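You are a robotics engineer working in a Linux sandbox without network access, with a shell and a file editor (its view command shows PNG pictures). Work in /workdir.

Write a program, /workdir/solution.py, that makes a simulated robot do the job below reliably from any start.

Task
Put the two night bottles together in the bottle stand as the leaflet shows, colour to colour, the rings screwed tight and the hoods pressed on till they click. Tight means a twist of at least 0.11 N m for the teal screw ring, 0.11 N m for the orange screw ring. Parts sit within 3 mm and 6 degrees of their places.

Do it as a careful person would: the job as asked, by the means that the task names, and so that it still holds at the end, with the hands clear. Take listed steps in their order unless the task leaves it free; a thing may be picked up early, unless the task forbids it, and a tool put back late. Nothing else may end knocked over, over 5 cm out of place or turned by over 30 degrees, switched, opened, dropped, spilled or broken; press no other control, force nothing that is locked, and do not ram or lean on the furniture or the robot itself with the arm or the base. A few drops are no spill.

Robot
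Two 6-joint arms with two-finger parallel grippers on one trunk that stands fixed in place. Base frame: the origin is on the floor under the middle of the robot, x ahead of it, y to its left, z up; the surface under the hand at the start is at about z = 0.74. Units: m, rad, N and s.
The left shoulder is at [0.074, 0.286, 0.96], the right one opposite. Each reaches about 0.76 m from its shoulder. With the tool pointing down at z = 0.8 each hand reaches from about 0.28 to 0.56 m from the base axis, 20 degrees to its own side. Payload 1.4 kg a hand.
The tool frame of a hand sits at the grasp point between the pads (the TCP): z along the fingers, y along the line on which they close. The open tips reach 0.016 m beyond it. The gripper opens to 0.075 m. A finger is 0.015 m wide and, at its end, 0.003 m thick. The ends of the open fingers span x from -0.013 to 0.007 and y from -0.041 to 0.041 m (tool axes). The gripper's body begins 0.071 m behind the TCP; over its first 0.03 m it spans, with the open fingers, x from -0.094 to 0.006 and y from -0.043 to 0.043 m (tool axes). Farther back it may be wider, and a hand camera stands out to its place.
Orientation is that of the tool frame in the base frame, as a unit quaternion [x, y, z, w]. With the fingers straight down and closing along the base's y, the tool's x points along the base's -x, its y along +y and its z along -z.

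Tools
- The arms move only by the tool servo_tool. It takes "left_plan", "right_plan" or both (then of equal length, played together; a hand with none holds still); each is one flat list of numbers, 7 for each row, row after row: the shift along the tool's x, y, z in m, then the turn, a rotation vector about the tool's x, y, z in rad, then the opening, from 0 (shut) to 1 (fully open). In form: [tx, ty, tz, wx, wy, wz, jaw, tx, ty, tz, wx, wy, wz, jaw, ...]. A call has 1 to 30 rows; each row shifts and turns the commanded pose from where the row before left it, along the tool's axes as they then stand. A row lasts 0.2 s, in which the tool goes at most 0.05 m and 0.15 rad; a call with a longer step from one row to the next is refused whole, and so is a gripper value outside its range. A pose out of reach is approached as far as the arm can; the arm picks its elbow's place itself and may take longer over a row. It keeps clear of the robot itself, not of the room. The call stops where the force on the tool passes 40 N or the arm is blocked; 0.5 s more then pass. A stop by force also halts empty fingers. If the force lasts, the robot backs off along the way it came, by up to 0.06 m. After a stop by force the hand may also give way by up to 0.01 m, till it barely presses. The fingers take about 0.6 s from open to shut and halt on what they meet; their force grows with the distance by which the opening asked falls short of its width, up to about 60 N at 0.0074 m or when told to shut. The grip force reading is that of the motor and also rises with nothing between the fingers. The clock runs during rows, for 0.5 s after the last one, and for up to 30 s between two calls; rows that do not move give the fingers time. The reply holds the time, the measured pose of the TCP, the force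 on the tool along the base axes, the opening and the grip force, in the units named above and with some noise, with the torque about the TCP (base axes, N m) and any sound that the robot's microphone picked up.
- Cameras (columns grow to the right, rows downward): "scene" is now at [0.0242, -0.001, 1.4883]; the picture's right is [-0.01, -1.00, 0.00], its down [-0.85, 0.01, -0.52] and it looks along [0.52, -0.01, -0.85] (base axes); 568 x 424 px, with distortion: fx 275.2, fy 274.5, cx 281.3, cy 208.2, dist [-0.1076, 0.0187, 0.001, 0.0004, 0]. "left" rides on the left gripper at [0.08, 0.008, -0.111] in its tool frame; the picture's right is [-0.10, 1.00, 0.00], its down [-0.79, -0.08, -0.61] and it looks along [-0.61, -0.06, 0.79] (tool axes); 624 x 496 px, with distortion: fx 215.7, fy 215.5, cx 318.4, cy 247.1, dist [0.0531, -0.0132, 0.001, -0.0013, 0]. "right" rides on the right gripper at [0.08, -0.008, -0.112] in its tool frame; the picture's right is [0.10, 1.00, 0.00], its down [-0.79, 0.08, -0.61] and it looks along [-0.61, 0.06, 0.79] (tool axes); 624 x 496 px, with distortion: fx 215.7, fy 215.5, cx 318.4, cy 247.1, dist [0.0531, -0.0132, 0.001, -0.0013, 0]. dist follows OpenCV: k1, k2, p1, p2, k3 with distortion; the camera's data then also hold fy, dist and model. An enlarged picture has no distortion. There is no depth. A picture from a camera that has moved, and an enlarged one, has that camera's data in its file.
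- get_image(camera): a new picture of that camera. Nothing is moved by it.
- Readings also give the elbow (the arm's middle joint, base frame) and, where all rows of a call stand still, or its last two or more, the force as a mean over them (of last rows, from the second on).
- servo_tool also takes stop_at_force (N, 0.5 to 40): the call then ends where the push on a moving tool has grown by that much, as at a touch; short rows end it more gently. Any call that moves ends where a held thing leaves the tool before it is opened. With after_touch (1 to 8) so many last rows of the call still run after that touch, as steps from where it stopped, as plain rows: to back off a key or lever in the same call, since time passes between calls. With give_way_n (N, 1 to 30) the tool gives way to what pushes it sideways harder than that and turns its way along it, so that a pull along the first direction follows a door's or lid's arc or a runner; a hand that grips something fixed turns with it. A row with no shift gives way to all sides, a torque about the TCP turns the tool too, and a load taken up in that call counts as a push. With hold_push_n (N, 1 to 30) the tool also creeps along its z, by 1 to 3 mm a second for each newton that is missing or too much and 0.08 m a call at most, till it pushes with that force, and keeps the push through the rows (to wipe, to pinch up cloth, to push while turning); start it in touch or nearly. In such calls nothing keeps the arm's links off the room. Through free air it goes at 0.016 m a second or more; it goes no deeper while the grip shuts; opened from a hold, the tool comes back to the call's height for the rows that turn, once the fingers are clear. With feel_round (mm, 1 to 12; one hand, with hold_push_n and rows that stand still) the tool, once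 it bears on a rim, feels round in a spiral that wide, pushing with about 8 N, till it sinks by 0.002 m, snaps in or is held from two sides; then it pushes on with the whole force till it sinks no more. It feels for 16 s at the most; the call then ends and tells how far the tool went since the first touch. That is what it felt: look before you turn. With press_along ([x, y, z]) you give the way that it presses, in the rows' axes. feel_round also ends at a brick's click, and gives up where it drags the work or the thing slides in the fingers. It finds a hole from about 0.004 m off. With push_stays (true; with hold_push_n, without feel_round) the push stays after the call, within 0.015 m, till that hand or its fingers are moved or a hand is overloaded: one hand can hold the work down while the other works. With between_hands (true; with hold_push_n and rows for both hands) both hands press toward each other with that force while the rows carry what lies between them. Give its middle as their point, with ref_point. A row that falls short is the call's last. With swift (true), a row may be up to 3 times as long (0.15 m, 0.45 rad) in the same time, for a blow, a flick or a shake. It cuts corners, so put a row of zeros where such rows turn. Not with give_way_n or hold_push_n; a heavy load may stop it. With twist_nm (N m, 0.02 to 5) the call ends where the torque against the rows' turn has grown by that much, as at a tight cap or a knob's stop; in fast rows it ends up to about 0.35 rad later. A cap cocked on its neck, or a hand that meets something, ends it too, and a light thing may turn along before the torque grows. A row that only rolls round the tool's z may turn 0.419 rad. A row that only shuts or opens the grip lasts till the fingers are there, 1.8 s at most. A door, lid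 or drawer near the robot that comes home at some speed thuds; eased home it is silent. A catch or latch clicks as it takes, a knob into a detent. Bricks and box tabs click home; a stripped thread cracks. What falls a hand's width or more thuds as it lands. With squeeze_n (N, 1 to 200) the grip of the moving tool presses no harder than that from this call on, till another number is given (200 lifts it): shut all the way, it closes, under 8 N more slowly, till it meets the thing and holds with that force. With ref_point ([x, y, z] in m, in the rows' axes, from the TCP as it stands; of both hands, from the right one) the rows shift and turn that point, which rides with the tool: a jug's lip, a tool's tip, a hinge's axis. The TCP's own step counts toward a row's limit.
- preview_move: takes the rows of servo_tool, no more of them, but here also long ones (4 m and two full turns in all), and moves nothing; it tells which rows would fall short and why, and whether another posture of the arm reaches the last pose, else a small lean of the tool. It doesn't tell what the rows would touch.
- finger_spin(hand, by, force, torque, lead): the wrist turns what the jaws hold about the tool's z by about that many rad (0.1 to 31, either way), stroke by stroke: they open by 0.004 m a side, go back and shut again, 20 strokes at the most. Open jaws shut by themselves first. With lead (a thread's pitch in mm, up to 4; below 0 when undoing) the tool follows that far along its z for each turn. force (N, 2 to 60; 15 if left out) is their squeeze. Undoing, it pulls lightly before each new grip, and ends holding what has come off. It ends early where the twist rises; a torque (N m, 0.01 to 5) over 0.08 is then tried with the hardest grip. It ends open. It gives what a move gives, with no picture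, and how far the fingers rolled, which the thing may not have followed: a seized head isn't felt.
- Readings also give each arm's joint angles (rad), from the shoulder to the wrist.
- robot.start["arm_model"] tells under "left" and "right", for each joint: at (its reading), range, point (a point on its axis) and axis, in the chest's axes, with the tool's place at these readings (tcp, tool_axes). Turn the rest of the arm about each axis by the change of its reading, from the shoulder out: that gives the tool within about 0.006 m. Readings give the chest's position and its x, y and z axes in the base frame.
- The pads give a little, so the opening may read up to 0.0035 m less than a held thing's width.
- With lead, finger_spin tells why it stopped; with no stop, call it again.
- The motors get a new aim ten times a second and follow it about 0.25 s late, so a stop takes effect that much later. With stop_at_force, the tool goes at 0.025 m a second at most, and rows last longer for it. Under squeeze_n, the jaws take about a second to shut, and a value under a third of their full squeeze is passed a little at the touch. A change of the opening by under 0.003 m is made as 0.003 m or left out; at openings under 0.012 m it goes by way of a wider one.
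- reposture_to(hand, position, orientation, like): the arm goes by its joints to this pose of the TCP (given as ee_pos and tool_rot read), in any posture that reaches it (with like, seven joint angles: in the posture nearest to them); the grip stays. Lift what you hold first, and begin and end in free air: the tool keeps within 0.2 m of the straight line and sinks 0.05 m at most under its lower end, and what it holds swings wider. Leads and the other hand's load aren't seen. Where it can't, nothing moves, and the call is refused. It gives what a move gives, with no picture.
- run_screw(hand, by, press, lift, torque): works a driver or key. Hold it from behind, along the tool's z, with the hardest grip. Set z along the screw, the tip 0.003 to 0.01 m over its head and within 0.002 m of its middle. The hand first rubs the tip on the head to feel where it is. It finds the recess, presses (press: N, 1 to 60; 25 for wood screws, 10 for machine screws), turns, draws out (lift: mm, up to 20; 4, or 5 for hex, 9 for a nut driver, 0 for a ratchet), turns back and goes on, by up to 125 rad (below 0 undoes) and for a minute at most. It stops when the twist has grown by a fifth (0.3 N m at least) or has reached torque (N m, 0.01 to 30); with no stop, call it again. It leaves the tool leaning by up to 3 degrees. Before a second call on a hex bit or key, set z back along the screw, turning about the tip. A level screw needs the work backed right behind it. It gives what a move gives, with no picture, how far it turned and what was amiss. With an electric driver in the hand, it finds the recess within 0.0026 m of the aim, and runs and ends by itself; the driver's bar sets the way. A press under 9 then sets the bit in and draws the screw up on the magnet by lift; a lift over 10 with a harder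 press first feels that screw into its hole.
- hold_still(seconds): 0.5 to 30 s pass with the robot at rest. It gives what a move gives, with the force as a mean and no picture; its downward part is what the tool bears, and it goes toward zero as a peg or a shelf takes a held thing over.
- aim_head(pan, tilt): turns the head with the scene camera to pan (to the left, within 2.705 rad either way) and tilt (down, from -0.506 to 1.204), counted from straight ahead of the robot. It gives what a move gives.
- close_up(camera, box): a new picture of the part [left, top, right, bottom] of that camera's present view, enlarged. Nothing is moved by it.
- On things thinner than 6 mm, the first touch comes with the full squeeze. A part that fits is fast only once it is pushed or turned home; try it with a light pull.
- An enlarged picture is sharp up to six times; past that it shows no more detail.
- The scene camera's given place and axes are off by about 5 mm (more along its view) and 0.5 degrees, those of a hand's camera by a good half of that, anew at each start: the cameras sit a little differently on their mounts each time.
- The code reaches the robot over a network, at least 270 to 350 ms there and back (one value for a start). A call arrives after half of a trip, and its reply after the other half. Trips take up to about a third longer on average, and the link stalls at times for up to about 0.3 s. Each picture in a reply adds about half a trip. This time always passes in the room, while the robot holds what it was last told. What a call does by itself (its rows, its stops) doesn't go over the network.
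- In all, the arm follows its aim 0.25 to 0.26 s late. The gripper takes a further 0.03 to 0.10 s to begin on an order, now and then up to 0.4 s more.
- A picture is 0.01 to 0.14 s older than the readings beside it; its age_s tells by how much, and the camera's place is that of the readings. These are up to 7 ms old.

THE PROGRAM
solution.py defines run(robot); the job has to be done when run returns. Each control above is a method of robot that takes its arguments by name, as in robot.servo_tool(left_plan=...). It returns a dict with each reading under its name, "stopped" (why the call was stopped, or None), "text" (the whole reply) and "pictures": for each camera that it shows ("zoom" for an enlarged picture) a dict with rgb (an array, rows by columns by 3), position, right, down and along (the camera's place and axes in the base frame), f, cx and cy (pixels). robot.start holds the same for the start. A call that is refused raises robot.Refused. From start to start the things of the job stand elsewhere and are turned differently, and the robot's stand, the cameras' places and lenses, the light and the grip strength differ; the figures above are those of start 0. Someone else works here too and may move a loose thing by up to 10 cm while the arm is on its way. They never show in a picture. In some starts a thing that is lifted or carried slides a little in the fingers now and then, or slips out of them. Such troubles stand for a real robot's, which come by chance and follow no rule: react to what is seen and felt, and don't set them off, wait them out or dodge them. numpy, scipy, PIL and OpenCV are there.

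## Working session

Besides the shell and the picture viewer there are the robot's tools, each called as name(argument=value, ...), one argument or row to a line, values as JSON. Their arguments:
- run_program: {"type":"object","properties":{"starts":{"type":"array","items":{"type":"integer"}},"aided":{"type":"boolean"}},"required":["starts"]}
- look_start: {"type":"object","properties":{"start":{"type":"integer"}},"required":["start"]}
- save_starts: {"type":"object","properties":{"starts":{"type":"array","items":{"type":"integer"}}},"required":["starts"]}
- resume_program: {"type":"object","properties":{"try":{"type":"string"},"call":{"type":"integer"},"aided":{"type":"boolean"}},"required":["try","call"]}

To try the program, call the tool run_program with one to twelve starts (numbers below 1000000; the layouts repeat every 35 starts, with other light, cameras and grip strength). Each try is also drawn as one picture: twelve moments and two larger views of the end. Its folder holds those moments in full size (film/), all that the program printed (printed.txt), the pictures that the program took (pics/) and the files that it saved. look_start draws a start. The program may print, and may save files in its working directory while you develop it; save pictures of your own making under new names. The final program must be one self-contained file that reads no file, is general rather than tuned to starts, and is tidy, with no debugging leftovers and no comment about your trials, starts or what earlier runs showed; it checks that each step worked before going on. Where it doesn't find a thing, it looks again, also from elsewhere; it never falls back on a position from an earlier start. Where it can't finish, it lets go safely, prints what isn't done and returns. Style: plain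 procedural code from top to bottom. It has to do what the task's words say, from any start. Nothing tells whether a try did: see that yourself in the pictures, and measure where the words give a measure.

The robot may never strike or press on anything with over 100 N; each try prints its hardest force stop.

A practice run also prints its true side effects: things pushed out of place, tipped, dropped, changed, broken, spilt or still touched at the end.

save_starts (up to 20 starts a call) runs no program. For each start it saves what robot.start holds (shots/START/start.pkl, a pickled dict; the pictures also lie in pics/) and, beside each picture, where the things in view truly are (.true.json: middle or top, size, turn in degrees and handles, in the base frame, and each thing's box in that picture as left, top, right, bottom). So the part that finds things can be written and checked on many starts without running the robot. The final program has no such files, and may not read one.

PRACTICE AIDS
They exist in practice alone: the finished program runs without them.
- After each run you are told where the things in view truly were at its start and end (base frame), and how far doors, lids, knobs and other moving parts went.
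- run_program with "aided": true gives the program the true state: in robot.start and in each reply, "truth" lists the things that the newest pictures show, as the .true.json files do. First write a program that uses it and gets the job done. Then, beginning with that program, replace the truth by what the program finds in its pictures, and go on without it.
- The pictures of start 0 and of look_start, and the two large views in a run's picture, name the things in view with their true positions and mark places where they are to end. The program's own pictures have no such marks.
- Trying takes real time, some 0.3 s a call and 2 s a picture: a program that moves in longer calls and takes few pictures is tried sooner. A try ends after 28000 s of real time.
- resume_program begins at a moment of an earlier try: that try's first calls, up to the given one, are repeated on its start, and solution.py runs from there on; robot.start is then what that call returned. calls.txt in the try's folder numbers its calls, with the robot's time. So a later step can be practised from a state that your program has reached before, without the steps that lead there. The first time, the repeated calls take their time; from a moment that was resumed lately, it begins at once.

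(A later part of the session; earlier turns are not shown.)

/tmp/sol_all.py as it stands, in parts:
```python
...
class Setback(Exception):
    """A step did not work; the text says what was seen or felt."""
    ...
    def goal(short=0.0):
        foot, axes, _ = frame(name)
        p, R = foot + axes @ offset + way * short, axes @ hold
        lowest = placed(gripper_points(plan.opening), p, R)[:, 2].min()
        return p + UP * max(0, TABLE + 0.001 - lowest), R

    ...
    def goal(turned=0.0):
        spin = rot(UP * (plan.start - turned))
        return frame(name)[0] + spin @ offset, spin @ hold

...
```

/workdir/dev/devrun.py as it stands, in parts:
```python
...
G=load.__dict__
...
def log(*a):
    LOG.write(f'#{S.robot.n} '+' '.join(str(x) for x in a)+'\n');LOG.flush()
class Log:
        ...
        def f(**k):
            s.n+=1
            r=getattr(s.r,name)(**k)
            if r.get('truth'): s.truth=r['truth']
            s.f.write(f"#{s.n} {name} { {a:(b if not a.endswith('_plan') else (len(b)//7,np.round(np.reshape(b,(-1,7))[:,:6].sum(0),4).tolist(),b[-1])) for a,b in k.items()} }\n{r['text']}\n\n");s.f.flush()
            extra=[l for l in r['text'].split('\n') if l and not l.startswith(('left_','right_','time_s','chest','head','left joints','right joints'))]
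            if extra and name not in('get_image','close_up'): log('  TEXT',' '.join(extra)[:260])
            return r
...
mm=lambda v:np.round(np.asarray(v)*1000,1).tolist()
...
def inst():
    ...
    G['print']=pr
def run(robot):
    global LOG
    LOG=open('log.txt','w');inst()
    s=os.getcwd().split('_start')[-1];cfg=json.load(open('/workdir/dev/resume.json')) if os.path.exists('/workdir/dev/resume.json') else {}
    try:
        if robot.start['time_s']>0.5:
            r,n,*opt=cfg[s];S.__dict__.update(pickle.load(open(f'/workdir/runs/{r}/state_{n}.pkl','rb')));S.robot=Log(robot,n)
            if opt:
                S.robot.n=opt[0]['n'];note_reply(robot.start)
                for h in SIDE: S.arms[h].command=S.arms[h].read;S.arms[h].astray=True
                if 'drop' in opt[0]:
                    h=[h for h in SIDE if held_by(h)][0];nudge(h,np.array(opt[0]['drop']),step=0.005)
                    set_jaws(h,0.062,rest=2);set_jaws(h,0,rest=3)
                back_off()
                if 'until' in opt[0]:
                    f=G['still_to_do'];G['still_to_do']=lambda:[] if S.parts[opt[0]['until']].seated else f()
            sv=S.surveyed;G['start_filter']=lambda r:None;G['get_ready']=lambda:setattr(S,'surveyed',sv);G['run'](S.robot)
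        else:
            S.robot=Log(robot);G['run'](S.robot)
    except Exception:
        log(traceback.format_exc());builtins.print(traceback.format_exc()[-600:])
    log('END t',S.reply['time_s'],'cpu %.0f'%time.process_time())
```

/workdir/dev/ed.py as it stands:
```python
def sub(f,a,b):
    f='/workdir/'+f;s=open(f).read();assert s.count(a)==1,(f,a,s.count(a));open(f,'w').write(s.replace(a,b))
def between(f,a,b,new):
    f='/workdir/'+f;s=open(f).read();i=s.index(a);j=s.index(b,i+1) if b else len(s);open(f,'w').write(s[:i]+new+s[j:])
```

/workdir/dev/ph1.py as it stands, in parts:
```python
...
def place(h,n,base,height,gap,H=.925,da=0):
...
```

```bash
cd /workdir; sed -n '366,378p' runs/040_start129/calls.txt; python - <<'E'
import sys;sys.path.insert(0,'dev')
from ed import *
sub('dev/devrun.py','''else f()
''','''else ([] if S.robot.n>opt[0]['n']+170 else f())
''')
E
echo '{"129":["036_start129",371,{"n":368,"until":"teal ring","drop":[0.004,0.005,0.035]}]}' > dev/resume.json
```

```text
366 725.2 s servo_tool
367 727.4 s servo_tool
368 729.6 s servo_tool
369 732.4 s servo_tool
370 733.8 s servo_tool
371 738.8 s servo_tool
372 740.8 s servo_tool
373 742.4 s servo_tool
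374 743.8 s servo_tool
375 745.2 s servo_tool
376 746.2 s reposture_to
377 751.4 s servo_tool
378 752.4 s reposture_to
```

resume_program(
  try="036_start129",
  call=368,
  aided=true,
)

```text
start 129: the program ran to its end; ended at 887 s after 70 calls; force stops 0; side effects: none; picture: runs/041_start129/film.png
truly, at the start (base frame, m): bottle stand middle [0.454, -0.05, 0.758], turned -90.0 degrees; teal wide bottle middle [0.361, 0.262, 0.79], turned 50.0 degrees; vent tube middle [0.618, -0.249, 0.779], turned 83.0 degrees; wide teat middle [0.363, 0.083, 0.759], turned 85.0 degrees; orange wide bottle middle [0.491, -0.208, 0.79], turned -73.0 degrees; vent tube middle [0.337, -0.317, 0.779], turned -26.0 degrees; wide teat middle [0.316, -0.07, 0.759], turned -6.0 degrees; teal screw ring middle [0.513, 0.283, 0.748], turned 137.0 degrees; teal bottle hood middle [0.611, 0.242, 0.767], turned -64.0 degrees; orange screw ring middle [0.305, -0.271, 0.748], turned -162.0 degrees; orange bottle hood middle [0.491, -0.32, 0.767], turned 57.0 degrees; tube holder middle [0.57, -0.05, 0.777], turned -90.0 degrees
truly, at the end (base frame, m): bottle stand middle [0.454, -0.05, 0.758], turned -90.0 degrees; teal wide bottle middle [0.46, 0.007, 0.802], turned 128.0 degrees; vent tube middle [0.461, 0.006, 0.825], turned 110.0 degrees; wide teat middle [0.46, 0.006, 0.873], turned 94.0 degrees; orange wide bottle middle [0.461, -0.107, 0.802], turned -53.0 degrees; vent tube middle [0.462, -0.107, 0.825], turned 42.0 degrees; wide teat middle [0.463, -0.108, 0.873], turned 85.0 degrees; teal screw ring middle [0.46, 0.007, 0.857], turned 68.0 degrees; teal bottle hood middle [0.611, 0.242, 0.767], turned -64.0 degrees; orange screw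 ring middle [0.305, -0.271, 0.748], turned -162.0 degrees; orange bottle hood middle [0.491, -0.32, 0.767], turned 57.0 degrees
#438 Both bottles are put together.
```

```bash
cd /workdir; cut -c1-230 runs/041_start129/log.txt | head -90
```

```text
#371   unload from [463.5, 11.9, 933.5] F [-0.1, -0.0, 0.5] T [-0.03, 0.01, -0.01] o 0.0/3.6
#371   unloaded [463.5, 11.9, 933.5] F [-0.1, -0.0, 0.5] T [-0.03, 0.01, -0.01] o 0.0/3.6
#373   jaws 14.0 F [-3.4, 2.3, -1.2] T [-0.01, -0.02, -0.03] o 0.014/0.1
#375 CHECKPOINT next teal ring t 745.2 cpu 0
#377  travel right [250.0, -500.0, 1000.0] miss [-0.6, 0.9, 0.4] F [-3.0, 2.3, -2.3] T [-0.03, -0.06, 0.05] o 0.0747/0.1
#379  travel left [250.0, 500.0, 1000.0] miss [-0.7, -2.1, 0.9] F [2.2, 2.2, 0.9] T [0.05, 0.01, 0.04] o 0.014/0.0
#383  check scene trin:0.54/6 tbot:0.91/0 tsoc:0.65/0 thoo:0.62/1 ttea:0.72/0 missing []
#383  check scene trin:0.47/1 tbot:0.91/0 obot:0.71/0 orin:0.81/0 tsoc:0.70/0 osoc:0.72/0 ohoo:0.72/2 thoo:0.64/1 osle:0.30/0! ttea:0.59/0 otea:0.81/0 otub:0.75/1 missing []
#383  check scene trin:0.50/0 tbot:0.91/0 obot:0.74/0 orin:0.81/0 tsoc:0.67/0 osoc:0.70/0 ohoo:0.74/1 osle:0.43/0! ttea:0.69/0 otea:0.73/0 otub:0.70/1 missing []
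#383  search scene missing []
#384  travel left [457.5, 9.3, 933.8] miss [0.4, -2.5, 1.7] F [-5.1, 3.1, -1.2] T [0.04, 0.03, -0.03] o 0.014/0.1
#385  check left trin:0.36/1! tbot:0.79/1 tsoc:0.65/1 obot:0.83/1 osoc:0.66/0 orin:0.72/1 ohoo:0.75/3 ttea:0.50/1 otea:0.71/0 otub:0.58/1 missing []
#386  travel right [330.7, -218.6, 940.0] miss [2.3, 1.3, -0.7] F [2.7, -1.0, 1.0] T [-0.04, 0.07, -0.07] o 0.0747/0.0
#387  check right obot:0.69/0 osoc:0.69/2 trin:0.38/3! tbot:0.91/0 tsoc:0.72/0 otea:0.78/2 ttea:0.57/0 missing []
#387  watch True
#389  look 0.7183053261953626 teal ring tsoc:0.91/8 tbot:0.61/6 ttea:0.36/0 trin:0.65/0 | tbot:0.77/1 ttea:0.29/2! trin:0.72/0 x [-0.8, -0.2, 101.1] [-6.8, 20.0] true [464, 6, 862] t21 est-true [-2.2, 1.5, -0.3]
#389 pick teal ring left ring lean 36 az 350 cost 1.4 open 72.3
#390  travel right [250.0, -500.0, 1000.0] miss [-0.4, 0.1, 0.1] F [-3.0, 2.3, -1.7] T [0.01, -0.04, 0.04] o 0.0747/0.1
#391  travel left [463.2, 18.1, 927.8] miss [0.1, -1.9, -0.2] F [-0.3, -0.2, 0.3] T [0.07, 0.0, -0.04] o 0.0725/0.0
#392  check left trin:0.73/0 tbot:0.81/0 tsoc:0.61/1 obot:0.83/0 osoc:0.66/0 thoo:0.57/0 ohoo:0.58/0 ttea:0.59/0 otea:0.72/0 otub:0.56/0 missing []
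#393   appr 0 True miss [1.5, -0.2, 1.3] rot 0.4 F [-0.9, 0.4, -0.8] T [0.04, -0.03, 0.04] o 0.0725/0.1
#394  look 0.7167986684502451 teal ring trin:0.72/0 x [-0.6, -0.3, 101.2] [-6.6, 20.1] true [464, 6, 862] t21 est-true [-2.1, 1.3, -0.2]
#398   appr 22.0 True miss [0.6, -0.5, 2.9] rot 0.4 F [-2.1, 1.4, -1.2] T [-0.01, 0.02, -0.01] o 0.0725/0.0
#399  look 0.683518746497442 teal ring trin:0.68/0 x [-0.7, -0.5, 101.2] [-6.5, 20.1] true [464, 6, 862] t21 est-true [-2.1, 1.2, -0.2]
#403   appr 8.0 True miss [-0.2, -0.2, 0.7] rot 0.2 F [2.7, -0.9, 1.1] T [-0.01, 0.05, -0.02] o 0.0725/0.0
#404  look 0.7007514466855774 teal ring trin:0.70/0 x [-0.7, -0.5, 101.2] [-6.4, 20.0] true [464, 6, 862] t21 est-true [-2.1, 1.2, -0.2]
#406   appr 0 True miss [1.3, -0.1, 0.5] rot 0.5 F [3.2, -2.1, 0.8] T [0.02, 0.05, -0.05] o 0.0725/0.0
#407   jaws 0 F [2.5, -1.2, 0.3] T [-0.01, 0.02, -0.05] o 0.0493/16.2
#408   rise F [-3.3, 2.1, -2.0] T [0.03, -0.03, -0.03] o 0.0493/15.7
#408 seat teal ring cost 0.7
#409  travel left [454.3, 11.0, 931.9] miss [0.2, -2.0, 2.6] F [4.4, -2.8, 0.4] T [0.04, -0.01, 0.03] o 0.0493/16.2
#410  check left tbot:0.77/0 tsoc:0.59/1 obot:0.79/0 osoc:0.72/0 orin:0.75/0 ohoo:0.66/2 osle:0.12/0! tsle:0.50/1 ttea:0.55/4 ttub:0.64/0 otea:0.74/0 otub:0.47/1 missing []
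#411  travel right [329.6, -214.1, 940.0] miss [0.7, 0.1, 2.7] F [2.9, -0.6, 1.0] T [-0.02, 0.08, -0.07] o 0.0747/0.0
#412  check right obot:0.65/0 osoc:0.66/3 tbot:0.91/0 tsoc:0.72/1 otea:0.73/3 otub:0.53/0 ttea:0.74/0 ttub:0.82/1 missing []
#412  watch True
#414  look 0.8478723768991303 teal ring tsoc:0.89/7 tbot:0.65/3 ttub:0.97/0 ttea:0.68/1 trin:0.68/0 | ttub:0.69/3 ttea:0.57/5 trin:0.85/0 x [8.7, 0.0, 22.2] [0.1, -0.1] true [461, 10, 914] t1 est-true [-2.2, 1.3, 0.0]
#418   appr 49.0 True miss [-0.2, -0.5, 0.6] rot 0.2 F [-4.0, 2.4, -0.1] T [0.04, 0.07, 0.04] o 0.0493/15.6
#421   appr 23.0 True miss [1.2, 0.8, 0.9] rot 0.2 F [-0.0, 0.3, 2.1] T [-0.01, 0.07, -0.01] o 0.0493/15.6
#423  look 0.8283434769932234 teal ring tsoc:0.93/3 tbot:0.65/3 ttub:0.99/0 ttea:0.83/0 trin:0.77/1 | tbot:0.62/0 ttub:0.62/2 ttea:0.71/1 trin:0.83/0 x [8.6, 0.1, 22.1] [0.1, -0.1] true [460, 6, 880] t0 est-true [-1.5, 0.9, -0.3]
#426   appr 12.0 True miss [-0.4, -0.6, -0.2] rot 0.3 F [-0.6, -0.0, 2.0] T [0.11, 0.03, 0.0] o 0.0493/15.3
#429   appr 0 True miss [-2.5, 1.6, -0.4] rot 0.7 F [0.0, -0.4, 4.2] T [0.1, 0.03, 0.03] o 0.0493/14.8
#431  look 0.7695720969555858 teal ring tsoc:0.93/4 tbot:0.66/17 trin:0.77/5 | tbot:0.61/5 ttea:0.36/3 trin:0.76/5 x [8.5, 0.1, 22.1] [0.3, 2.8] true [463, 3, 857] t3 est-true [-1.3, 2.6, -0.4]
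#431   unload from [456.7, 10.0, 870.9] F [0.0, -0.4, 4.2] T [0.1, 0.03, 0.03] o 0.0493/14.8
#432   unloaded [456.7, 10.0, 871.4] F [-1.7, 0.6, 2.2] T [-0.03, 0.02, 0.01] o 0.0493/14.9
#433   jaws 63.3 F [-0.2, -0.0, 1.5] T [0.0, -0.04, 0.0] o 0.0633/0.0
#434   rise F [-0.0, -0.8, -2.5] T [-0.01, -0.04, 0.02] o 0.0633/0.1
#436  look 0.7375035829956964 teal ring tsoc:0.91/3 tbot:0.59/18 ttea:0.19/0! trin:0.74/2 | tbot:0.77/1 ttea:0.39/1 trin:0.67/0 x [-0.3, 0.7, 95.2] [-0.4, -0.2] true [460, 7, 857] t0 est-true [-0.8, 0.6, -0.5]
#437  travel right [250.0, -500.0, 1000.0] miss [-0.7, -1.9, -0.9] F [-3.2, 2.1, -2.0] T [0.03, -0.04, 0.06] o 0.0747/0.0
#438  travel left [250.0, 500.0, 1000.0] miss [-2.9, 0.1, -0.7] F [-2.4, -2.8, -2.1] T [-0.01, 0.03, 0.01] o 0.0633/0.1
#438 PRINT Both bottles are put together.
#438 END t 887.1 cpu 23
```

```bash
cd /workdir; python - <<'E'
import sys;sys.path.insert(0,'dev')
from ed import *
sub('dev/devrun.py','''def run(robot):
    global LOG
    LOG=open('log.txt','w');inst()
''','''def inject(seed):
    rng=np.random.default_rng(seed);todo={f'{rng.choice(COLOURS)} {k}' for k in SEATS};f=G['bring']
    def bring(hand,name,carry):
        if name not in todo: return f(hand,name,carry)
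        todo.discard(name);goal,place=carry.goal,carry.place
        G['go_over'](hand,*goal(),place.depth+0.015);G['watch'](hand,name);G['look_closely'](hand,name,0.003,0.08,place.support)
        gap=rng.uniform(place.close+0.006,place.depth+0.035);off=np.r_[rng.normal(0,0.002,2),0]*(gap>place.depth)
        G['approach'](hand,lambda:(goal()[0]+off,goal()[1]),UP,gap,0.012)
        log('DROP',name,'gap',mm(gap),'off',mm(off))
        G['set_jaws'](hand,GRIPS[S.parts[name].grip][1]+0.01,rest=2);G['set_jaws'](hand,0,rest=3)
        raise Setback('practice drop of the '+name)
    G['bring']=bring
def run(robot):
    global LOG
    LOG=open('log.txt','w');inst()
    if os.path.exists('/workdir/dev/INJECT'): inject(int(os.getcwd().split('_start')[-1]))
''')
E
touch dev/INJECT; rm -rf src_v6; cp -r src src_v6
```

```text
(no output)
```

run_program(
  starts=[105,106,107,108,110,133,135,136],
  aided=true,
)

```text
start 105: the program ran to its end; ended at 1967 s after 895 calls; force stops 0; side effects: none; picture: runs/042_start105/film.png
truly, at the start (base frame, m): bottle stand middle [0.371, 0.025, 0.758], turned -105.0 degrees; teal wide bottle middle [0.509, -0.089, 0.79], turned 102.0 degrees; vent tube middle [0.451, -0.321, 0.779], turned 59.0 degrees; wide teat middle [0.541, 0.184, 0.759], turned -144.0 degrees; orange wide bottle middle [0.607, -0.188, 0.79], turned -50.0 degrees; vent tube middle [0.692, -0.36, 0.779], turned -168.0 degrees; wide teat middle [0.48, -0.208, 0.759], turned -129.0 degrees; teal screw ring middle [0.363, 0.203, 0.748], turned 88.0 degrees; teal bottle hood middle [0.676, 0.214, 0.767], turned 79.0 degrees; orange screw ring middle [0.554, -0.413, 0.748], turned -81.0 degrees; orange bottle hood middle [0.572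, -0.324, 0.767], turned 85.0 degrees; tube holder middle [0.62, -0.05, 0.777], turned -90.0 degrees
truly, at the end (base frame, m): bottle stand middle [0.371, 0.025, 0.758], turned -105.0 degrees; teal wide bottle middle [0.393, 0.078, 0.802], turned 110.0 degrees; vent tube middle [0.364, -0.031, 0.825], turned 76.0 degrees; orange wide bottle middle [0.364, -0.031, 0.802], turned -48.0 degrees; vent tube middle [0.394, 0.079, 0.825], turned -134.0 degrees; wide teat middle [0.365, -0.031, 0.873], turned -133.0 degrees; teal screw ring middle [0.393, 0.078, 0.852], turned -36.0 degrees; teal bottle hood middle [0.393, 0.078, 0.874], turned 58.0 degrees; orange screw ring middle [0.364, -0.031, 0.852], turned -165.0 degrees; orange bottle hood middle [0.382, -0.031, 0.876], turned 125.0 degrees
#42 practice drop of the teal bottle
#68 the right hand meets something on its way down
#279 practice drop of the orange tube
#371 practice drop of the orange teat
#398 the teal ring is not where it should be
#438 practice drop of the orange ring
#769 practice drop of the orange hood
#790 the orange hood is not where it should be
#799 no longer in the same place: orange hood
#808 no longer in the same place: orange hood
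#823 the orange hood is not where it should be
#839 the orange hood is not where it should be
#855 the orange hood is not where it should be
#870 the orange hood is not where it should be
#885 the orange hood is not where it should be
#893 the orange hood can't be reached
#895 Not done: teal hood, orange hood

start 106: the program ran to its end; ended at 2727 s after 1171 calls; force stops 0; side effects: none; picture: runs/042_start106/film.png
truly, at the start (base frame, m): bottle stand middle [0.366, 0.061, 0.758], turned -23.0 degrees; teal wide bottle middle [0.418, 0.22, 0.79], turned -102.0 degrees; vent tube middle [0.619, 0.217, 0.779], turned 24.0 degrees; wide teat middle [0.613, 0.296, 0.759], turned 34.0 degrees; orange wide bottle middle [0.617, -0.094, 0.79], turned 62.0 degrees; vent tube middle [0.543, -0.275, 0.779], turned -17.0 degrees; wide teat middle [0.351, -0.191, 0.759], turned -84.0 degrees; teal screw ring middle [0.524, 0.214, 0.748], turned 133.0 degrees; teal bottle hood middle [0.487, 0.312, 0.767], turned 102.0 degrees; orange screw ring middle [0.427, -0.088, 0.748], turned -176.0 degrees; orange bottle hood middle [0.435, -0.287, 0.767], turned 18.0 degrees; tube holder middle [0.57, 0.05, 0.777], turned -90.0 degrees
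truly, at the end (base frame, m): bottle stand middle [0.366, 0.062, 0.758], turned -23.0 degrees; teal wide bottle middle [0.319, 0.074, 0.809], turned -146.0 degrees; vent tube middle [0.426, 0.214, 0.766], turned 96.0 degrees; wide teat middle [0.474, 0.22, 0.767], turned 67.0 degrees; orange wide bottle middle [0.403, 0.211, 0.767], turned -84.0 degrees; vent tube middle [0.32, 0.063, 0.83], turned 43.0 degrees; wide teat middle [0.322, 0.041, 0.872], turned 19.0 degrees; teal screw ring middle [0.321, 0.052, 0.853], turned 48.0 degrees; teal bottle hood middle [0.203, 0.38, 0.767], turned 23.0 degrees; orange screw ring middle [0.452, 0.217, 0.768], turned 100.0 degrees; orange bottle hood middle [0.376, 0.141, 0.767], turned -78.0 degrees
#39 the teal bottle slipped out of the left hand
#92 practice drop of the orange bottle
#117 the right hand meets something on its way down
#273 practice drop of the orange tube
#321 practice drop of the teal teat
#332 the teal teat slipped out of the right hand
#477 practice drop of the teal ring
#748 practice drop of the teal hood
#773 the teal hood slipped out of the left hand
#790 the teal hood is not where it should be
#867 the right arm is too short
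#960 the orange hood did not click
#969 the teal hood can't be reached
#1034 the orange hood did not click
#1044 the teal hood can't be reached
#1060 the orange hood is not where it should be
#1069 the teal hood can't be reached
#1085 the orange hood is not where it should be
#1094 the teal hood can't be reached
#1110 the orange hood is not where it should be
#1119 the teal hood can't be reached
#1135 the orange hood is not where it should be
#1144 the teal hood can't be reached
#1160 the orange hood is not where it should be
#1169 the teal hood can't be reached
#1171 Not done: teal hood, orange hood

start 107: the program ran to its end; ended at 1287 s after 598 calls; force stops 0; side effects: none; picture: runs/042_start107/film.png
truly, at the start (base frame, m): bottle stand middle [0.504, 0.1, 0.758], turned -90.0 degrees; teal wide bottle middle [0.359, 0.051, 0.79], turned -119.0 degrees; vent tube middle [0.553, 0.385, 0.779], turned 108.0 degrees; wide teat middle [0.538, 0.479, 0.759], turned -91.0 degrees; orange wide bottle middle [0.533, -0.191, 0.79], turned -88.0 degrees; vent tube middle [0.555, 0.318, 0.779], turned 73.0 degrees; wide teat middle [0.424, -0.067, 0.759], turned -176.0 degrees; teal screw ring middle [0.374, 0.245, 0.748], turned 169.0 degrees; teal bottle hood middle [0.411, 0.342, 0.767], turned -174.0 degrees; orange screw ring middle [0.314, -0.036, 0.748], turned -103.0 degrees; orange bottle hood middle [0.489, -0.301, 0.767], turned 178.0 degrees; tube holder middle [0.62, 0.1, 0.777], turned -90.0 degrees
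truly, at the end (base frame, m): bottle stand middle [0.504, 0.1, 0.758], turned -90.0 degrees; teal wide bottle middle [0.511, 0.156, 0.802], turned 1.0 degrees; vent tube middle [0.523, 0.038, 0.829], turned 69.0 degrees; wide teat middle [0.513, 0.156, 0.873], turned -129.0 degrees; orange wide bottle middle [0.517, 0.041, 0.806], turned -51.0 degrees; vent tube middle [0.512, 0.156, 0.825], turned 53.0 degrees; wide teat middle [0.432, 0.111, 0.752], turned -122.0 degrees; teal screw ring middle [0.374, 0.245, 0.748], turned 169.0 degrees; teal bottle hood middle [0.411, 0.342, 0.767], turned -174.0 degrees; orange screw ring middle [0.314, -0.036, 0.748], turned -103.0 degrees; orange bottle hood middle [0.489, -0.301, 0.767], turned 178.0 degrees
#44 practice drop of the teal bottle
#202 practice drop of the orange tube
#297 practice drop of the orange teat
#339 the jaws did not close on the orange teat as they should
#371 the jaws did not close on the orange teat as they should
#420 the jaws did not close on the orange teat as they should
#465 the jaws did not close on the orange teat as they should
#509 the jaws did not close on the orange teat as they should
#541 the jaws did not close on the orange teat as they should
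#564 the orange teat is not where it should be
#579 the orange teat is not where it should be
#595 the orange teat is not where it should be
#598 Not done: orange teat, teal ring, orange ring, teal hood, orange hood

start 108: the program ran to its end; ended at 1800 s after 816 calls; force stops 0; side effects: none; picture: runs/042_start108/film.png
truly, at the start (base frame, m): bottle stand middle [0.38, -0.068, 0.758], turned 23.0 degrees; teal wide bottle middle [0.509, 0.087, 0.79], turned 64.0 degrees; vent tube middle [0.533, 0.225, 0.779], turned -131.0 degrees; wide teat middle [0.628, 0.099, 0.759], turned -141.0 degrees; orange wide bottle middle [0.631, -0.269, 0.79], turned -49.0 degrees; vent tube middle [0.381, -0.246, 0.779], turned -131.0 degrees; teal screw ring middle [0.337, 0.084, 0.748], turned 128.0 degrees; teal bottle hood middle [0.56, 0.341, 0.767], turned 74.0 degrees; orange screw ring middle [0.405, -0.205, 0.748], turned 90.0 degrees; orange bottle hood middle [0.579, -0.183, 0.767], turned -178.0 degrees; tube holder middle [0.62, -0.05, 0.777], turned -90.0 degrees
truly, at the end (base frame, m): bottle stand middle [0.38, -0.068, 0.758], turned 23.0 degrees; teal wide bottle middle [0.326, -0.083, 0.802], turned -63.0 degrees; vent tube middle [0.429, -0.04, 0.825], turned -173.0 degrees; wide teat middle [0.428, -0.039, 0.873], turned -168.0 degrees; orange wide bottle middle [0.429, -0.039, 0.802], turned -22.0 degrees; vent tube middle [0.327, -0.082, 0.825], turned -104.0 degrees; wide teat middle [0.328, -0.081, 0.873], turned 18.0 degrees; teal screw ring middle [0.326, -0.083, 0.852], turned 18.0 degrees; teal bottle hood middle [0.332, -0.066, 0.876], turned 34.0 degrees; orange screw ring middle [0.429, -0.039,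 0.852], turned -103.0 degrees; orange bottle hood middle [0.429, -0.039, 0.874], turned -165.0 degrees
#43 practice drop of the teal bottle
#63 the teal bottle meets something on its way down
#271 practice drop of the orange tube
#365 practice drop of the orange teat
#524 practice drop of the orange ring
#633 practice drop of the teal hood
#649 the teal hood is not where it should be
#665 the orange hood is not where it should be
#741 the teal hood is not where it should be
#756 the teal hood is not where it should be
#771 the teal hood is not where it should be
#786 the teal hood is not where it should be
#795 no longer in the same place: teal hood
#802 the teal hood can't be reached
#808 the teal hood can't be reached
#814 the teal hood can't be reached
#816 Not done: teal hood, orange hood

start 110: the program ran to its end; ended at 2170 s after 977 calls; force stops 0; side effects: none; picture: runs/042_start110/film.png
truly, at the start (base frame, m): bottle stand middle [0.408, -0.046, 0.758], turned 5.0 degrees; teal wide bottle middle [0.47, 0.174, 0.79], turned -132.0 degrees; vent tube middle [0.357, 0.263, 0.754], turned 3.0 degrees; wide teat middle [0.462, 0.086, 0.759], turned 51.0 degrees; orange wide bottle middle [0.302, 0.076, 0.79], turned 40.0 degrees; vent tube middle [0.611, -0.122, 0.779], turned -168.0 degrees; wide teat middle [0.535, -0.157, 0.759], turned 153.0 degrees; teal screw ring middle [0.364, 0.326, 0.748], turned -67.0 degrees; teal bottle hood middle [0.571, 0.169, 0.767], turned -127.0 degrees; orange screw ring middle [0.626, -0.252, 0.748], turned -66.0 degrees; orange bottle hood middle [0.529, -0.246, 0.767], turned 78.0 degrees
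truly, at the end (base frame, m): bottle stand middle [0.408, -0.045, 0.758], turned 5.0 degrees; teal wide bottle middle [0.353, -0.043, 0.802], turned -175.0 degrees; vent tube middle [0.463, -0.032, 0.825], turned -4.0 degrees; wide teat middle [0.354, -0.042, 0.873], turned 22.0 degrees; orange wide bottle middle [0.463, -0.033, 0.802], turned -39.0 degrees; vent tube middle [0.354, -0.042, 0.825], turned -117.0 degrees; wide teat middle [0.603, -0.102, 0.753], turned 82.0 degrees; teal screw ring middle [0.353, -0.043, 0.852], turned 141.0 degrees; teal bottle hood middle [0.353, -0.043, 0.874], turned -154.0 degrees; orange screw ring middle [0.463, -0.033, 0.852], turned -144.0 degrees; orange bottle hood middle [0.463, -0.033, 0.874], turned 97.0 degrees
#65 no longer in the same place: orange bottle
#103 practice drop of the orange bottle
#202 the jaws did not close on the teal tube as they should
#234 no longer in the same place: teal tube
#445 practice drop of the orange teat
#477 the jaws did not close on the orange teat as they should
#517 the jaws did not close on the orange teat as they should
#683 practice drop of the orange ring
#808 practice drop of the teal hood
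#823 the teal hood does not show in the left hand
#977 Both bottles are put together.

start 133: the program ran to its end; ended at 1254 s after 586 calls; force stops 0; side effects: none; picture: runs/042_start133/film.png
truly, at the start (base frame, m): bottle stand middle [0.31, 0.098, 0.758], turned 31.0 degrees; teal wide bottle middle [0.532, 0.212, 0.79], turned -144.0 degrees; vent tube middle [0.546, 0.127, 0.779], turned -40.0 degrees; wide teat middle [0.415, -0.099, 0.759], turned -65.0 degrees; orange wide bottle middle [0.399, -0.322, 0.79], turned -108.0 degrees; vent tube middle [0.38, -0.182, 0.754], turned 15.0 degrees; wide teat middle [0.57, -0.272, 0.759], turned -116.0 degrees; teal screw ring middle [0.422, 0.316, 0.748], turned -54.0 degrees; teal bottle hood middle [0.561, 0.34, 0.767], turned 50.0 degrees; orange screw ring middle [0.372, -0.232, 0.748], turned -111.0 degrees; orange bottle hood middle [0.532, -0.113, 0.767], turned -80.0 degrees
truly, at the end (base frame, m): bottle stand middle [0.31, 0.098, 0.758], turned 31.0 degrees; teal wide bottle middle [0.26, 0.074, 0.802], turned -91.0 degrees; vent tube middle [0.323, 0.113, 0.825], turned -48.0 degrees; wide teat middle [0.261, 0.073, 0.873], turned -145.0 degrees; orange wide bottle middle [0.336, 0.121, 0.807], turned -35.0 degrees; wide teat middle [0.298, 0.096, 0.862], turned -67.0 degrees; teal screw ring middle [0.26, 0.074, 0.852], turned 149.0 degrees; teal bottle hood middle [0.561, 0.34, 0.767], turned 50.0 degrees; orange screw ring middle [0.307, 0.103, 0.85], turned -44.0 degrees; orange bottle hood middle [0.532, -0.113, 0.767], turned -80.0 degrees
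#95 practice drop of the orange bottle
#204 practice drop of the orange tube
#250 practice drop of the teal teat
#482 practice drop of the orange ring
#499 the orange ring is not where it should be
#513 the orange ring is not where it should be
#528 the fingers meet something at the orange ring
#538 the fingers meet something over the orange ring
#551 the orange ring is not where it should be
#566 the orange ring can't be reached
#572 the orange ring can't be reached
#578 the orange ring can't be reached
#584 the orange ring can't be reached
#586 Not done: orange ring, teal hood, orange hood

start 135: the program ran to its end; ended at 1920 s after 893 calls; force stops 0; side effects: none; picture: runs/042_start135/film.png
truly, at the start (base frame, m): bottle stand middle [0.504, 0.0, 0.758], turned -90.0 degrees; teal wide bottle middle [0.61, 0.116, 0.79], turned 162.0 degrees; vent tube middle [0.392, 0.135, 0.779], turned -124.0 degrees; wide teat middle [0.404, -0.079, 0.759], turned -159.0 degrees; orange wide bottle middle [0.516, -0.176, 0.79], turned 129.0 degrees; vent tube middle [0.355, -0.201, 0.779], turned 149.0 degrees; wide teat middle [0.624, -0.202, 0.759], turned 30.0 degrees; teal screw ring middle [0.326, 0.174, 0.748], turned 139.0 degrees; teal bottle hood middle [0.58, 0.276, 0.767], turned -75.0 degrees; orange screw ring middle [0.374, -0.254, 0.748], turned -154.0 degrees; orange bottle hood middle [0.568, -0.315, 0.767], turned 66.0 degrees
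truly, at the end (base frame, m): bottle stand middle [0.505, 0.0, 0.758], turned -90.0 degrees; teal wide bottle middle [0.512, 0.058, 0.802], turned 127.0 degrees; vent tube middle [0.511, 0.059, 0.825], turned -143.0 degrees; orange wide bottle middle [0.512, -0.054, 0.802], turned 117.0 degrees; vent tube middle [0.513, -0.054, 0.825], turned 124.0 degrees; wide teat middle [0.513, -0.055, 0.873], turned 22.0 degrees; teal screw ring middle [0.512, 0.058, 0.852], turned 46.0 degrees; teal bottle hood middle [0.512, 0.058, 0.874], turned -105.0 degrees; orange screw ring middle [0.512, -0.054, 0.852], turned 113.0 degrees; orange bottle hood middle [0.512, -0.054, 0.874], turned 98.0 degrees
#13 no longer in the same place: teal bottle
#104 practice drop of the teal bottle
#252 practice drop of the orange tube
#343 practice drop of the orange teat
#443 practice drop of the teal ring
#749 practice drop of the teal hood
#893 Both bottles are put together.

start 136: the program ran to its end; ended at 1702 s after 774 calls; force stops 0; side effects: none; picture: runs/042_start136/film.png
truly, at the start (base frame, m): bottle stand middle [0.454, 0.1, 0.758], turned -90.0 degrees; teal wide bottle middle [0.588, 0.229, 0.79], turned 117.0 degrees; vent tube middle [0.347, -0.016, 0.779], turned 121.0 degrees; wide teat middle [0.446, 0.421, 0.759], turned -28.0 degrees; orange wide bottle middle [0.619, -0.039, 0.79], turned 84.0 degrees; vent tube middle [0.491, -0.083, 0.779], turned 68.0 degrees; wide teat middle [0.353, -0.108, 0.759], turned 164.0 degrees; teal screw ring middle [0.542, 0.325, 0.748], turned -145.0 degrees; teal bottle hood middle [0.266, 0.292, 0.767], turned -144.0 degrees; orange screw ring middle [0.375, -0.193, 0.748], turned 1.0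 degrees; orange bottle hood middle [0.551, -0.175, 0.767], turned 21.0 degrees; tube holder middle [0.57, 0.1, 0.777], turned -90.0 degrees
truly, at the end (base frame, m): bottle stand middle [0.454, 0.1, 0.758], turned -90.0 degrees; teal wide bottle middle [0.461, 0.155, 0.802], turned 120.0 degrees; vent tube middle [0.46, 0.155, 0.825], turned 160.0 degrees; wide teat middle [0.461, 0.155, 0.873], turned -49.0 degrees; orange wide bottle middle [0.46, 0.044, 0.802], turned 20.0 degrees; vent tube middle [0.459, 0.044, 0.825], turned 110.0 degrees; wide teat middle [0.46, 0.044, 0.873], turned 171.0 degrees; teal screw ring middle [0.455, 0.165, 0.875], turned -93.0 degrees; teal bottle hood middle [0.266, 0.292, 0.767], turned -144.0 degrees; orange screw ring middle [0.46, 0.044, 0.852], turned -31.0 degrees; orange bottle hood middle [0.551, -0.175, 0.767], turned 21.0 degrees
#98 practice drop of the orange bottle
#113 the orange bottle does not show in the right hand
#227 practice drop of the teal tube
#424 practice drop of the orange teat
#473 practice drop of the teal ring
#490 the teal ring is not where it should be
#507 the orange ring is not where it should be
#539 no longer in the same place: teal ring
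#550 the orange ring slipped out of the right hand
#563 no longer in the same place: teal ring
#576 the teal ring is not where it should be
#701 the teal ring is not where it should be
#715 the teal ring is not where it should be
#732 the teal ring is not where it should be
#745 the teal ring is not where it should be
#758 the teal ring is not where it should be
#771 the teal ring is not where it should be
#774 Not done: teal ring, teal hood, orange hood
```

```bash
cd /workdir; grep -H DROP runs/042_*/log.txt; sed -n '/DROP orange teat/,/#600 /p' runs/042_start110/log.txt | grep -vE "appr|travel|rise|unload" | cut -c1-250 | head -90
```

```text
runs/042_start105/log.txt:#40 DROP teal bottle gap 44.7 off [-0.5, 2.1, 0.0]
runs/042_start105/log.txt:#277 DROP orange tube gap 91.2 off [1.6, 3.2, 0.0]
runs/042_start105/log.txt:#369 DROP orange teat gap 25.3 off [2.2, -4.7, 0.0]
runs/042_start105/log.txt:#436 DROP orange ring gap 28.7 off [-0.0, -0.0, 0.0]
runs/042_start105/log.txt:#767 DROP orange hood gap 50.9 off [-2.4, -2.3, 0.0]
runs/042_start106/log.txt:#90 DROP orange bottle gap 43.5 off [1.0, -0.3, 0.0]
runs/042_start106/log.txt:#271 DROP orange tube gap 41.8 off [-0.0, 0.0, 0.0]
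runs/042_start106/log.txt:#319 DROP teal teat gap 18.6 off [-0.4, -2.1, 0.0]
runs/042_start106/log.txt:#475 DROP teal ring gap 78.4 off [-0.9, 1.4, 0.0]
runs/042_start106/log.txt:#746 DROP teal hood gap 23.1 off [0.0, -0.0, 0.0]
runs/042_start107/log.txt:#42 DROP teal bottle gap 51.3 off [-3.0, 1.2, 0.0]
runs/042_start107/log.txt:#200 DROP orange tube gap 49.8 off [0.0, -0.0, 0.0]
runs/042_start107/log.txt:#295 DROP orange teat gap 40.7 off [3.4, 2.6, 0.0]
runs/042_start108/log.txt:#41 DROP teal bottle gap 40.2 off [1.4, 2.2, 0.0]
runs/042_start108/log.txt:#269 DROP orange tube gap 55.2 off [-0.0, 0.0, 0.0]
runs/042_start108/log.txt:#363 DROP orange teat gap 34.9 off [-0.7, 1.9, 0.0]
runs/042_start108/log.txt:#522 DROP orange ring gap 42.2 off [0.0, 0.0, 0.0]
runs/042_start108/log.txt:#631 DROP teal hood gap 40.7 off [-0.0, -0.0, 0.0]
runs/042_start110/log.txt:#101 DROP orange bottle gap 44.6 off [-2.6, -0.0, 0.0]
runs/042_start110/log.txt:#443 DROP orange teat gap 19.0 off [2.4, 3.8, 0.0]
runs/042_start110/log.txt:#681 DROP orange ring gap 44.5 off [-0.0, -0.0, 0.0]
runs/042_start110/log.txt:#806 DROP teal hood gap 23.9 off [-0.0, -0.0, 0.0]
runs/042_start133/log.txt:#93 DROP orange bottle gap 46.7 off [2.9, 1.6, 0.0]
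runs/042_start133/log.txt:#202 DROP orange tube gap 85.8 off [-3.8, 2.2, 0.0]
runs/042_start133/log.txt:#248 DROP teal teat gap 34.6 off [0.0, -1.0, 0.0]
runs/042_start133/log.txt:#480 DROP orange ring gap 29.5 off [0.0, 0.0, 0.0]
runs/042_start135/log.txt:#102 DROP teal bottle gap 58.6 off [5.4, -1.9, 0.0]
runs/042_start135/log.txt:#250 DROP orange tube gap 93.4 off [-0.1, 3.2, 0.0]
runs/042_start135/log.txt:#341 DROP orange teat gap 34.1 off [1.1, 0.6, 0.0]
runs/042_start135/log.txt:#441 DROP teal ring gap 23.1 off [0.0, -0.0, 0.0]
runs/042_start135/log.txt:#747 DROP teal hood gap 40.6 off [-0.0, 0.0, 0.0]
runs/042_start136/log.txt:#96 DROP orange bottle gap 40.8 off [1.7, -0.3, 0.0]
runs/042_start136/log.txt:#225 DROP teal tube gap 96.7 off [3.3, 0.8, 0.0]
runs/042_start136/log.txt:#422 DROP orange teat gap 40.5 off [0.7, 0.7, 0.0]
runs/042_start136/log.txt:#471 DROP teal ring gap 24.6 off [0.0, -0.0, 0.0]
#443 DROP orange teat gap 19.0 off [2.4, 3.8, 0.0]
#444   jaws 41.6 F [1.0, 0.4, 0.7] T [-0.02, 0.03, -0.01] o 0.0417/0.0
#445   TEXT heard: thud
#445   jaws 0 F [-1.3, -0.9, -0.0] T [0.04, -0.01, -0.06] o 0.0/15.5
#445 PRINT practice drop of the orange teat
#448   jaws 14.0 F [-4.4, -3.2, -1.2] T [0.01, -0.01, -0.02] o 0.014/0.1
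#449 CHECKPOINT next orange teat t 959.4 cpu 87
#455  check scene otea:0.77/0 tbot:0.86/0 tsoc:0.73/0 obot:0.95/0 osoc:0.70/0 trin:0.73/1 tsle:0.84/1 osle:0.84/1 thoo:0.73/0 missing []
#455  check scene otea:0.54/1 tbot:0.78/2 tsoc:0.70/0 obot:0.87/1 osoc:0.74/0 trin:0.74/0 tsle:0.84/2 osle:0.86/1 ohoo:0.80/0 thoo:0.77/0 orin:0.79/0 ttea:0.73/0 ttub:0.78/0 missing []
#455  check scene otea:0.54/0 tbot:0.81/1 tsoc:0.72/0 obot:0.88/1 osoc:0.70/0 tsle:0.88/2 ohoo:0.76/0 orin:0.79/0 ttea:0.76/0 missing []
#455  search scene missing []
#457  check right otea:0.31/1 tbot:0.69/6 obot:0.67/2 osoc:0.57/3 ohoo:0.58/7 tsle:0.62/2 osle:0.73/1 orin:0.66/2 thoo:0.65/2 trin:0.44/6! ttea:0.29/1! otub:0.73/8 missing []
#459  check left thoo:0.59/0 osle:0.62/2 otea:0.24/0! tbot:0.77/0 obot:0.76/1 tsoc:0.79/0 tsle:0.61/0 osoc:0.78/1 orin:0.64/2 ttea:0.57/0 missing []
#459  watch True
#461  look 0.47124681895682663 orange teat osoc:0.90/2 obot:0.63/5 otub:0.75/3 otea:0.47/1 | osoc:0.48/7 obot:0.43/3 otea:0.39/4 x [-0.1, 0.4, 98.4] [-1.4, -1.1] true [351, -42, 873] t0 est-true [118.6, 4.9, -2.9]
#461 pick orange teat right teat lean 20 az 30 cost 1.0 open 56.0
#464  check right otea:0.36/0 tbot:0.70/2 obot:0.59/1 osoc:0.66/0 ohoo:0.65/6 tsle:0.69/2 osle:0.60/1 orin:0.65/3 thoo:0.61/1 trin:0.60/4 ttea:0.46/11 ttub:0.92/1 otub:1.00/0 missing []
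#465  look 0.412180183383968 orange teat otea:0.41/0 x [-3.1, -1.8, 98.8] [-1.8, -1.3] true [351, -42, 873] t0 est-true [115.4, 2.8, -2.5]
#468  look 0.4378965619877683 orange teat otea:0.44/0 x [-3.0, -1.8, 98.8] [-1.3, -1.6] true [351, -42, 873] t0 est-true [115.4, 2.6, -2.4]
#472  look 0.3459491700620806 orange teat otea:0.35/0 x [-3.0, -1.9, 98.8] [-1.5, -1.8] true [351, -42, 873] t0 est-true [115.4, 2.6, -2.5]
#477   jaws 0 F [-2.8, -2.0, 0.4] T [0.03, 0.01, 0.01] o 0.021/10.8
#477 PRINT the jaws did not close on the orange teat as they should
#480   jaws 35.0 F [2.7, 2.4, 2.1] T [-0.03, 0.07, -0.03] o 0.035/0.1
#481 CHECKPOINT next orange teat t 1031.7 cpu 95
#486  check scene otea:0.57/0 tbot:0.86/0 tsoc:0.73/0 obot:0.92/0 osoc:0.72/0 trin:0.75/0 tsle:0.84/2 osle:0.85/1 thoo:0.74/0 otub:1.00/0 missing []
#486  check scene otea:0.42/1 tbot:0.81/1 tsoc:0.70/1 obot:0.85/1 osoc:0.69/0 trin:0.71/1 tsle:0.86/1 osle:0.84/1 ohoo:0.77/0 thoo:0.77/0 orin:0.80/0 ttea:0.83/0 otub:1.00/0 missing []
#486  check scene otea:0.43/0 tbot:0.80/1 tsoc:0.72/0 obot:0.84/1 osoc:0.70/0 tsle:0.76/2 ohoo:0.76/0 orin:0.79/0 ttea:0.77/0 otub:1.00/0 missing []
#486  search scene missing []
#488  check right otea:0.43/0 tbot:0.71/0 obot:0.68/6 osoc:0.67/1 ohoo:0.54/6 tsle:0.56/0 osle:0.76/2 orin:0.67/1 thoo:0.62/3 trin:0.67/3 ttea:0.47/1 otub:0.94/0 missing []
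#490  check left thoo:0.52/0 osle:0.62/3 otea:0.22/0! tsle:0.70/3 obot:0.78/1 tbot:0.65/2 osoc:0.76/0 tsoc:0.84/3 ohoo:0.63/0 orin:0.70/3 ttea:0.60/1 ttub:0.96/0 missing []
#490  watch True
#492  look 0.47526811684371917 orange teat osoc:0.93/6 obot:0.58/3 otub:0.89/4 otea:0.37/0 | osoc:0.76/21 obot:0.55/12 otub:0.64/7 otea:0.48/2 x [-1.2, -1.2, 95.2] [-8.2, -0.1] true [351, -42, 873] t0 est-true [117.8, 5.7, -6.2]
#492 pick orange teat right teat lean 28 az 50 cost 1.1 open 56.0
#495  check right otea:0.39/1 tbot:0.81/1 obot:0.54/1 tsoc:0.64/0 osoc:0.69/3 tsle:0.51/1 osle:0.63/0 thoo:0.62/2 trin:0.59/2 ttea:0.62/1 ttub:0.48/0 otub:0.97/1 missing []
#496  look 0.47402781870027066 orange teat otea:0.47/0 x [-0.6, -0.3, 92.3] [-5.4, -1.0] true [351, -42, 873] t0 est-true [118.1, 5.5, -9.0]
#500  look 0.414553267713744 orange teat otea:0.41/0 x [-0.6, -0.4, 92.4] [-4.7, -1.0] true [351, -42, 873] t0 est-true [118.0, 5.2, -8.9]
#505  look 0.38598968549746665 orange teat otea:0.39/0 x [-0.7, -0.4, 92.4] [-4.7, -0.9] true [351, -42, 873] t0 est-true [118.1, 5.2, -8.9]
#509   jaws 0 F [-1.0, -0.2, 1.1] T [0.01, 0.01, -0.03] o 0.0395/9.6
#510   jaws 56.0 F [-4.6, -3.1, -0.3] T [0.03, -0.01, 0.03] o 0.0557/0.1
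#512  look 0.45419496608266596 orange teat otea:0.45/0 x [-1.2, -0.2, 92.7] [-4.4, 1.6] true [351, -42, 873] t0 est-true [118.4, 5.3, -8.6]
#517   TEXT stopped in row 1 (right hand): the held thing left the tool; the commanded pose is now the measured one
#517   jaws 0 F [-3.2, -2.0, 0.9] T [0.03, -0.01, -0.01] o 0.0216/9.9
#517 PRINT the jaws did not close on the orange teat as they should
#520   jaws 35.6 F [-0.1, 0.0, 0.0] T [-0.02, 0.01, 0.02] o 0.0356/0.1
#521 CHECKPOINT next orange teat t 1117.9 cpu 104
#527  check scene tbot:0.80/0 otea:0.35/0 tsoc:0.73/0 obot:0.91/1 osoc:0.67/0 trin:0.75/0 tsle:0.83/2 osle:0.84/1 thoo:0.74/1 missing []
#527  check scene tbot:0.81/1 otea:0.38/1 tsoc:0.70/0 obot:0.90/2 osoc:0.69/0 trin:0.73/0 tsle:0.89/1 osle:0.88/1 ohoo:0.75/0 thoo:0.80/0 orin:0.80/0 ttea:0.78/0 otub:1.00/0 missing []
#527  check scene tbot:0.82/1 otea:0.26/0! tsoc:0.73/0 obot:0.89/1 osoc:0.71/0 tsle:0.76/2 ohoo:0.76/0 orin:0.79/0 ttea:0.82/0 otub:1.00/0 missing []
#527  search scene missing []
#529  check right otea:0.23/1! tbot:0.74/0 obot:0.64/1 osoc:0.71/2 tsle:0.51/0 osle:0.71/0 orin:0.65/3 thoo:0.66/7 trin:0.59/3 ttea:0.65/2 ttub:0.76/1 otub:0.80/1 missing []
#531  check left thoo:0.51/0 osle:0.65/2 otea:0.46/0 tbot:0.62/1 obot:0.75/2 tsoc:0.81/0 tsle:0.63/4 osoc:0.73/1 orin:0.54/0 ttea:0.60/1 otub:0.58/0 missing []
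#531  watch True
#533  look 0.6023652772586743 orange teat osoc:0.83/3 obot:0.58/11 otub:0.81/4 otea:0.60/0 | obot:0.55/2 otub:0.73/6 otea:0.42/6 x [0.1, -0.5, 92.6] [0.5, 0.4] true [351, -42, 873] t0 est-true [119.3, 3.2, -8.5]
#533 CHECKPOINT next teal ring t 1140.5 cpu 109
#533 pick teal ring left ring lean 10 az 0 cost 0.7 open 72.3
#537  check left trin:0.66/2 obot:0.82/0 osoc:0.74/0 tsle:0.60/0 orin:0.66/0 otea:0.23/1! missing []
#543  look 0.7527162973859465 teal ring trin:0.75/0 x  [0.0, -0.0] true [364, 326, 748] t0 est-true [8.2, -5.3, 0.4]
#547  look 0.7611313822029526 teal ring trin:0.76/0 x  [0.0, 0.0] true [364, 326, 748] t0 est-true [8.1, -5.2, 0.3]
#551  look 0.7850414207141091 teal ring trin:0.79/0 x  [0.1, 0.1] true [364, 326, 748] t0 est-true [8.2, -5.1, 0.3]
#555   jaws 0 F [1.0, -0.6, 2.0] T [0.16, 0.04, 0.03] o 0.0498/14.5
#556 seat teal ring cost 0.5
#558  check left tbot:0.71/1 tsoc:0.68/0 obot:0.92/1 osoc:0.67/0 tsle:0.81/3 osle:0.81/3 thoo:0.42/1 ohoo:0.66/0 orin:0.63/0 ttea:0.68/0 otea:0.45/2 otub:0.71/0 missing []
#560  check right ohoo:0.76/0 tbot:0.95/2 tsoc:0.80/0 orin:0.54/7 obot:0.80/0 osoc:0.81/0 ttea:0.80/0 ttub:0.80/1 otea:0.24/0! missing []
#560  watch True
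#562  look 0.7705250523482975 teal ring tsoc:0.79/3 tbot:0.81/3 ttub:0.89/3 ttea:0.71/2 trin:0.77/2 | tbot:0.70/4 ttea:0.48/1 trin:0.60/1 x [4.2, -0.1, 22.9] [0.2, -0.1] true [349, -43, 916] t1 est-true [7.8, -3.0, 0.0]
#571  look 0.8738989942349955 teal ring tsoc:0.83/2 tbot:0.69/4 ttub:0.93/0 ttea:0.84/2 trin:0.87/1 | tsoc:0.87/3 tbot:0.54/1 ttea:0.62/2 trin:0.61/1 x [3.9, -0.1, 22.9] [0.1, -0.4] true [352, -42, 879] t1 est-true [6.9, -3.6, -0.3]
#585  look 0.7599787583809932 teal ring tsoc:0.83/3 tbot:0.76/8 trin:0.76/6 | tsoc:0.85/1 tbot:0.57/1 ttea:0.53/12 trin:0.72/5 x [4.0, -0.0, 22.5] [0.1, -0.5] true [352, -43, 857] t0 est-true [6.2, -4.8, -0.5]
#586   jaws 63.3 F [-4.3, 4.8, -0.2] T [0.02, 0.04, 0.03] o 0.063/0.1
#589  look 0.7228089638791284 teal ring tsoc:0.82/3 tbot:0.72/2 ttea:0.22/0! trin:0.72/4 | tsoc:0.88/3 tbot:0.55/1 ttea:0.69/12 trin:0.57/6 x [-0.6, -0.3, 95.0] [0.3, -0.1] true [352, -44, 857] t0 est-true [6.9, -4.1, -0.6]
#589 CHECKPOINT next teal ring t 1255.6 cpu 115
#589 strokes teal ring right [ 10. 130. 180.]
#594  check right trin:0.65/1 obot:0.61/5 tbot:0.85/1 osoc:0.71/12 tsoc:0.68/2 tsle:0.20/4! osle:0.64/6 thoo:0.50/7 otea:0.48/2 ttea:0.60/1 missing []
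#596  check left thoo:0.57/0 osle:0.57/3 trin:0.57/0 tbot:0.61/1 obot:0.64/1 tsle:0.69/2 tsoc:0.80/0 osoc:0.73/0 orin:0.57/0 ttea:0.29/0! missing []
#596  watch True
```

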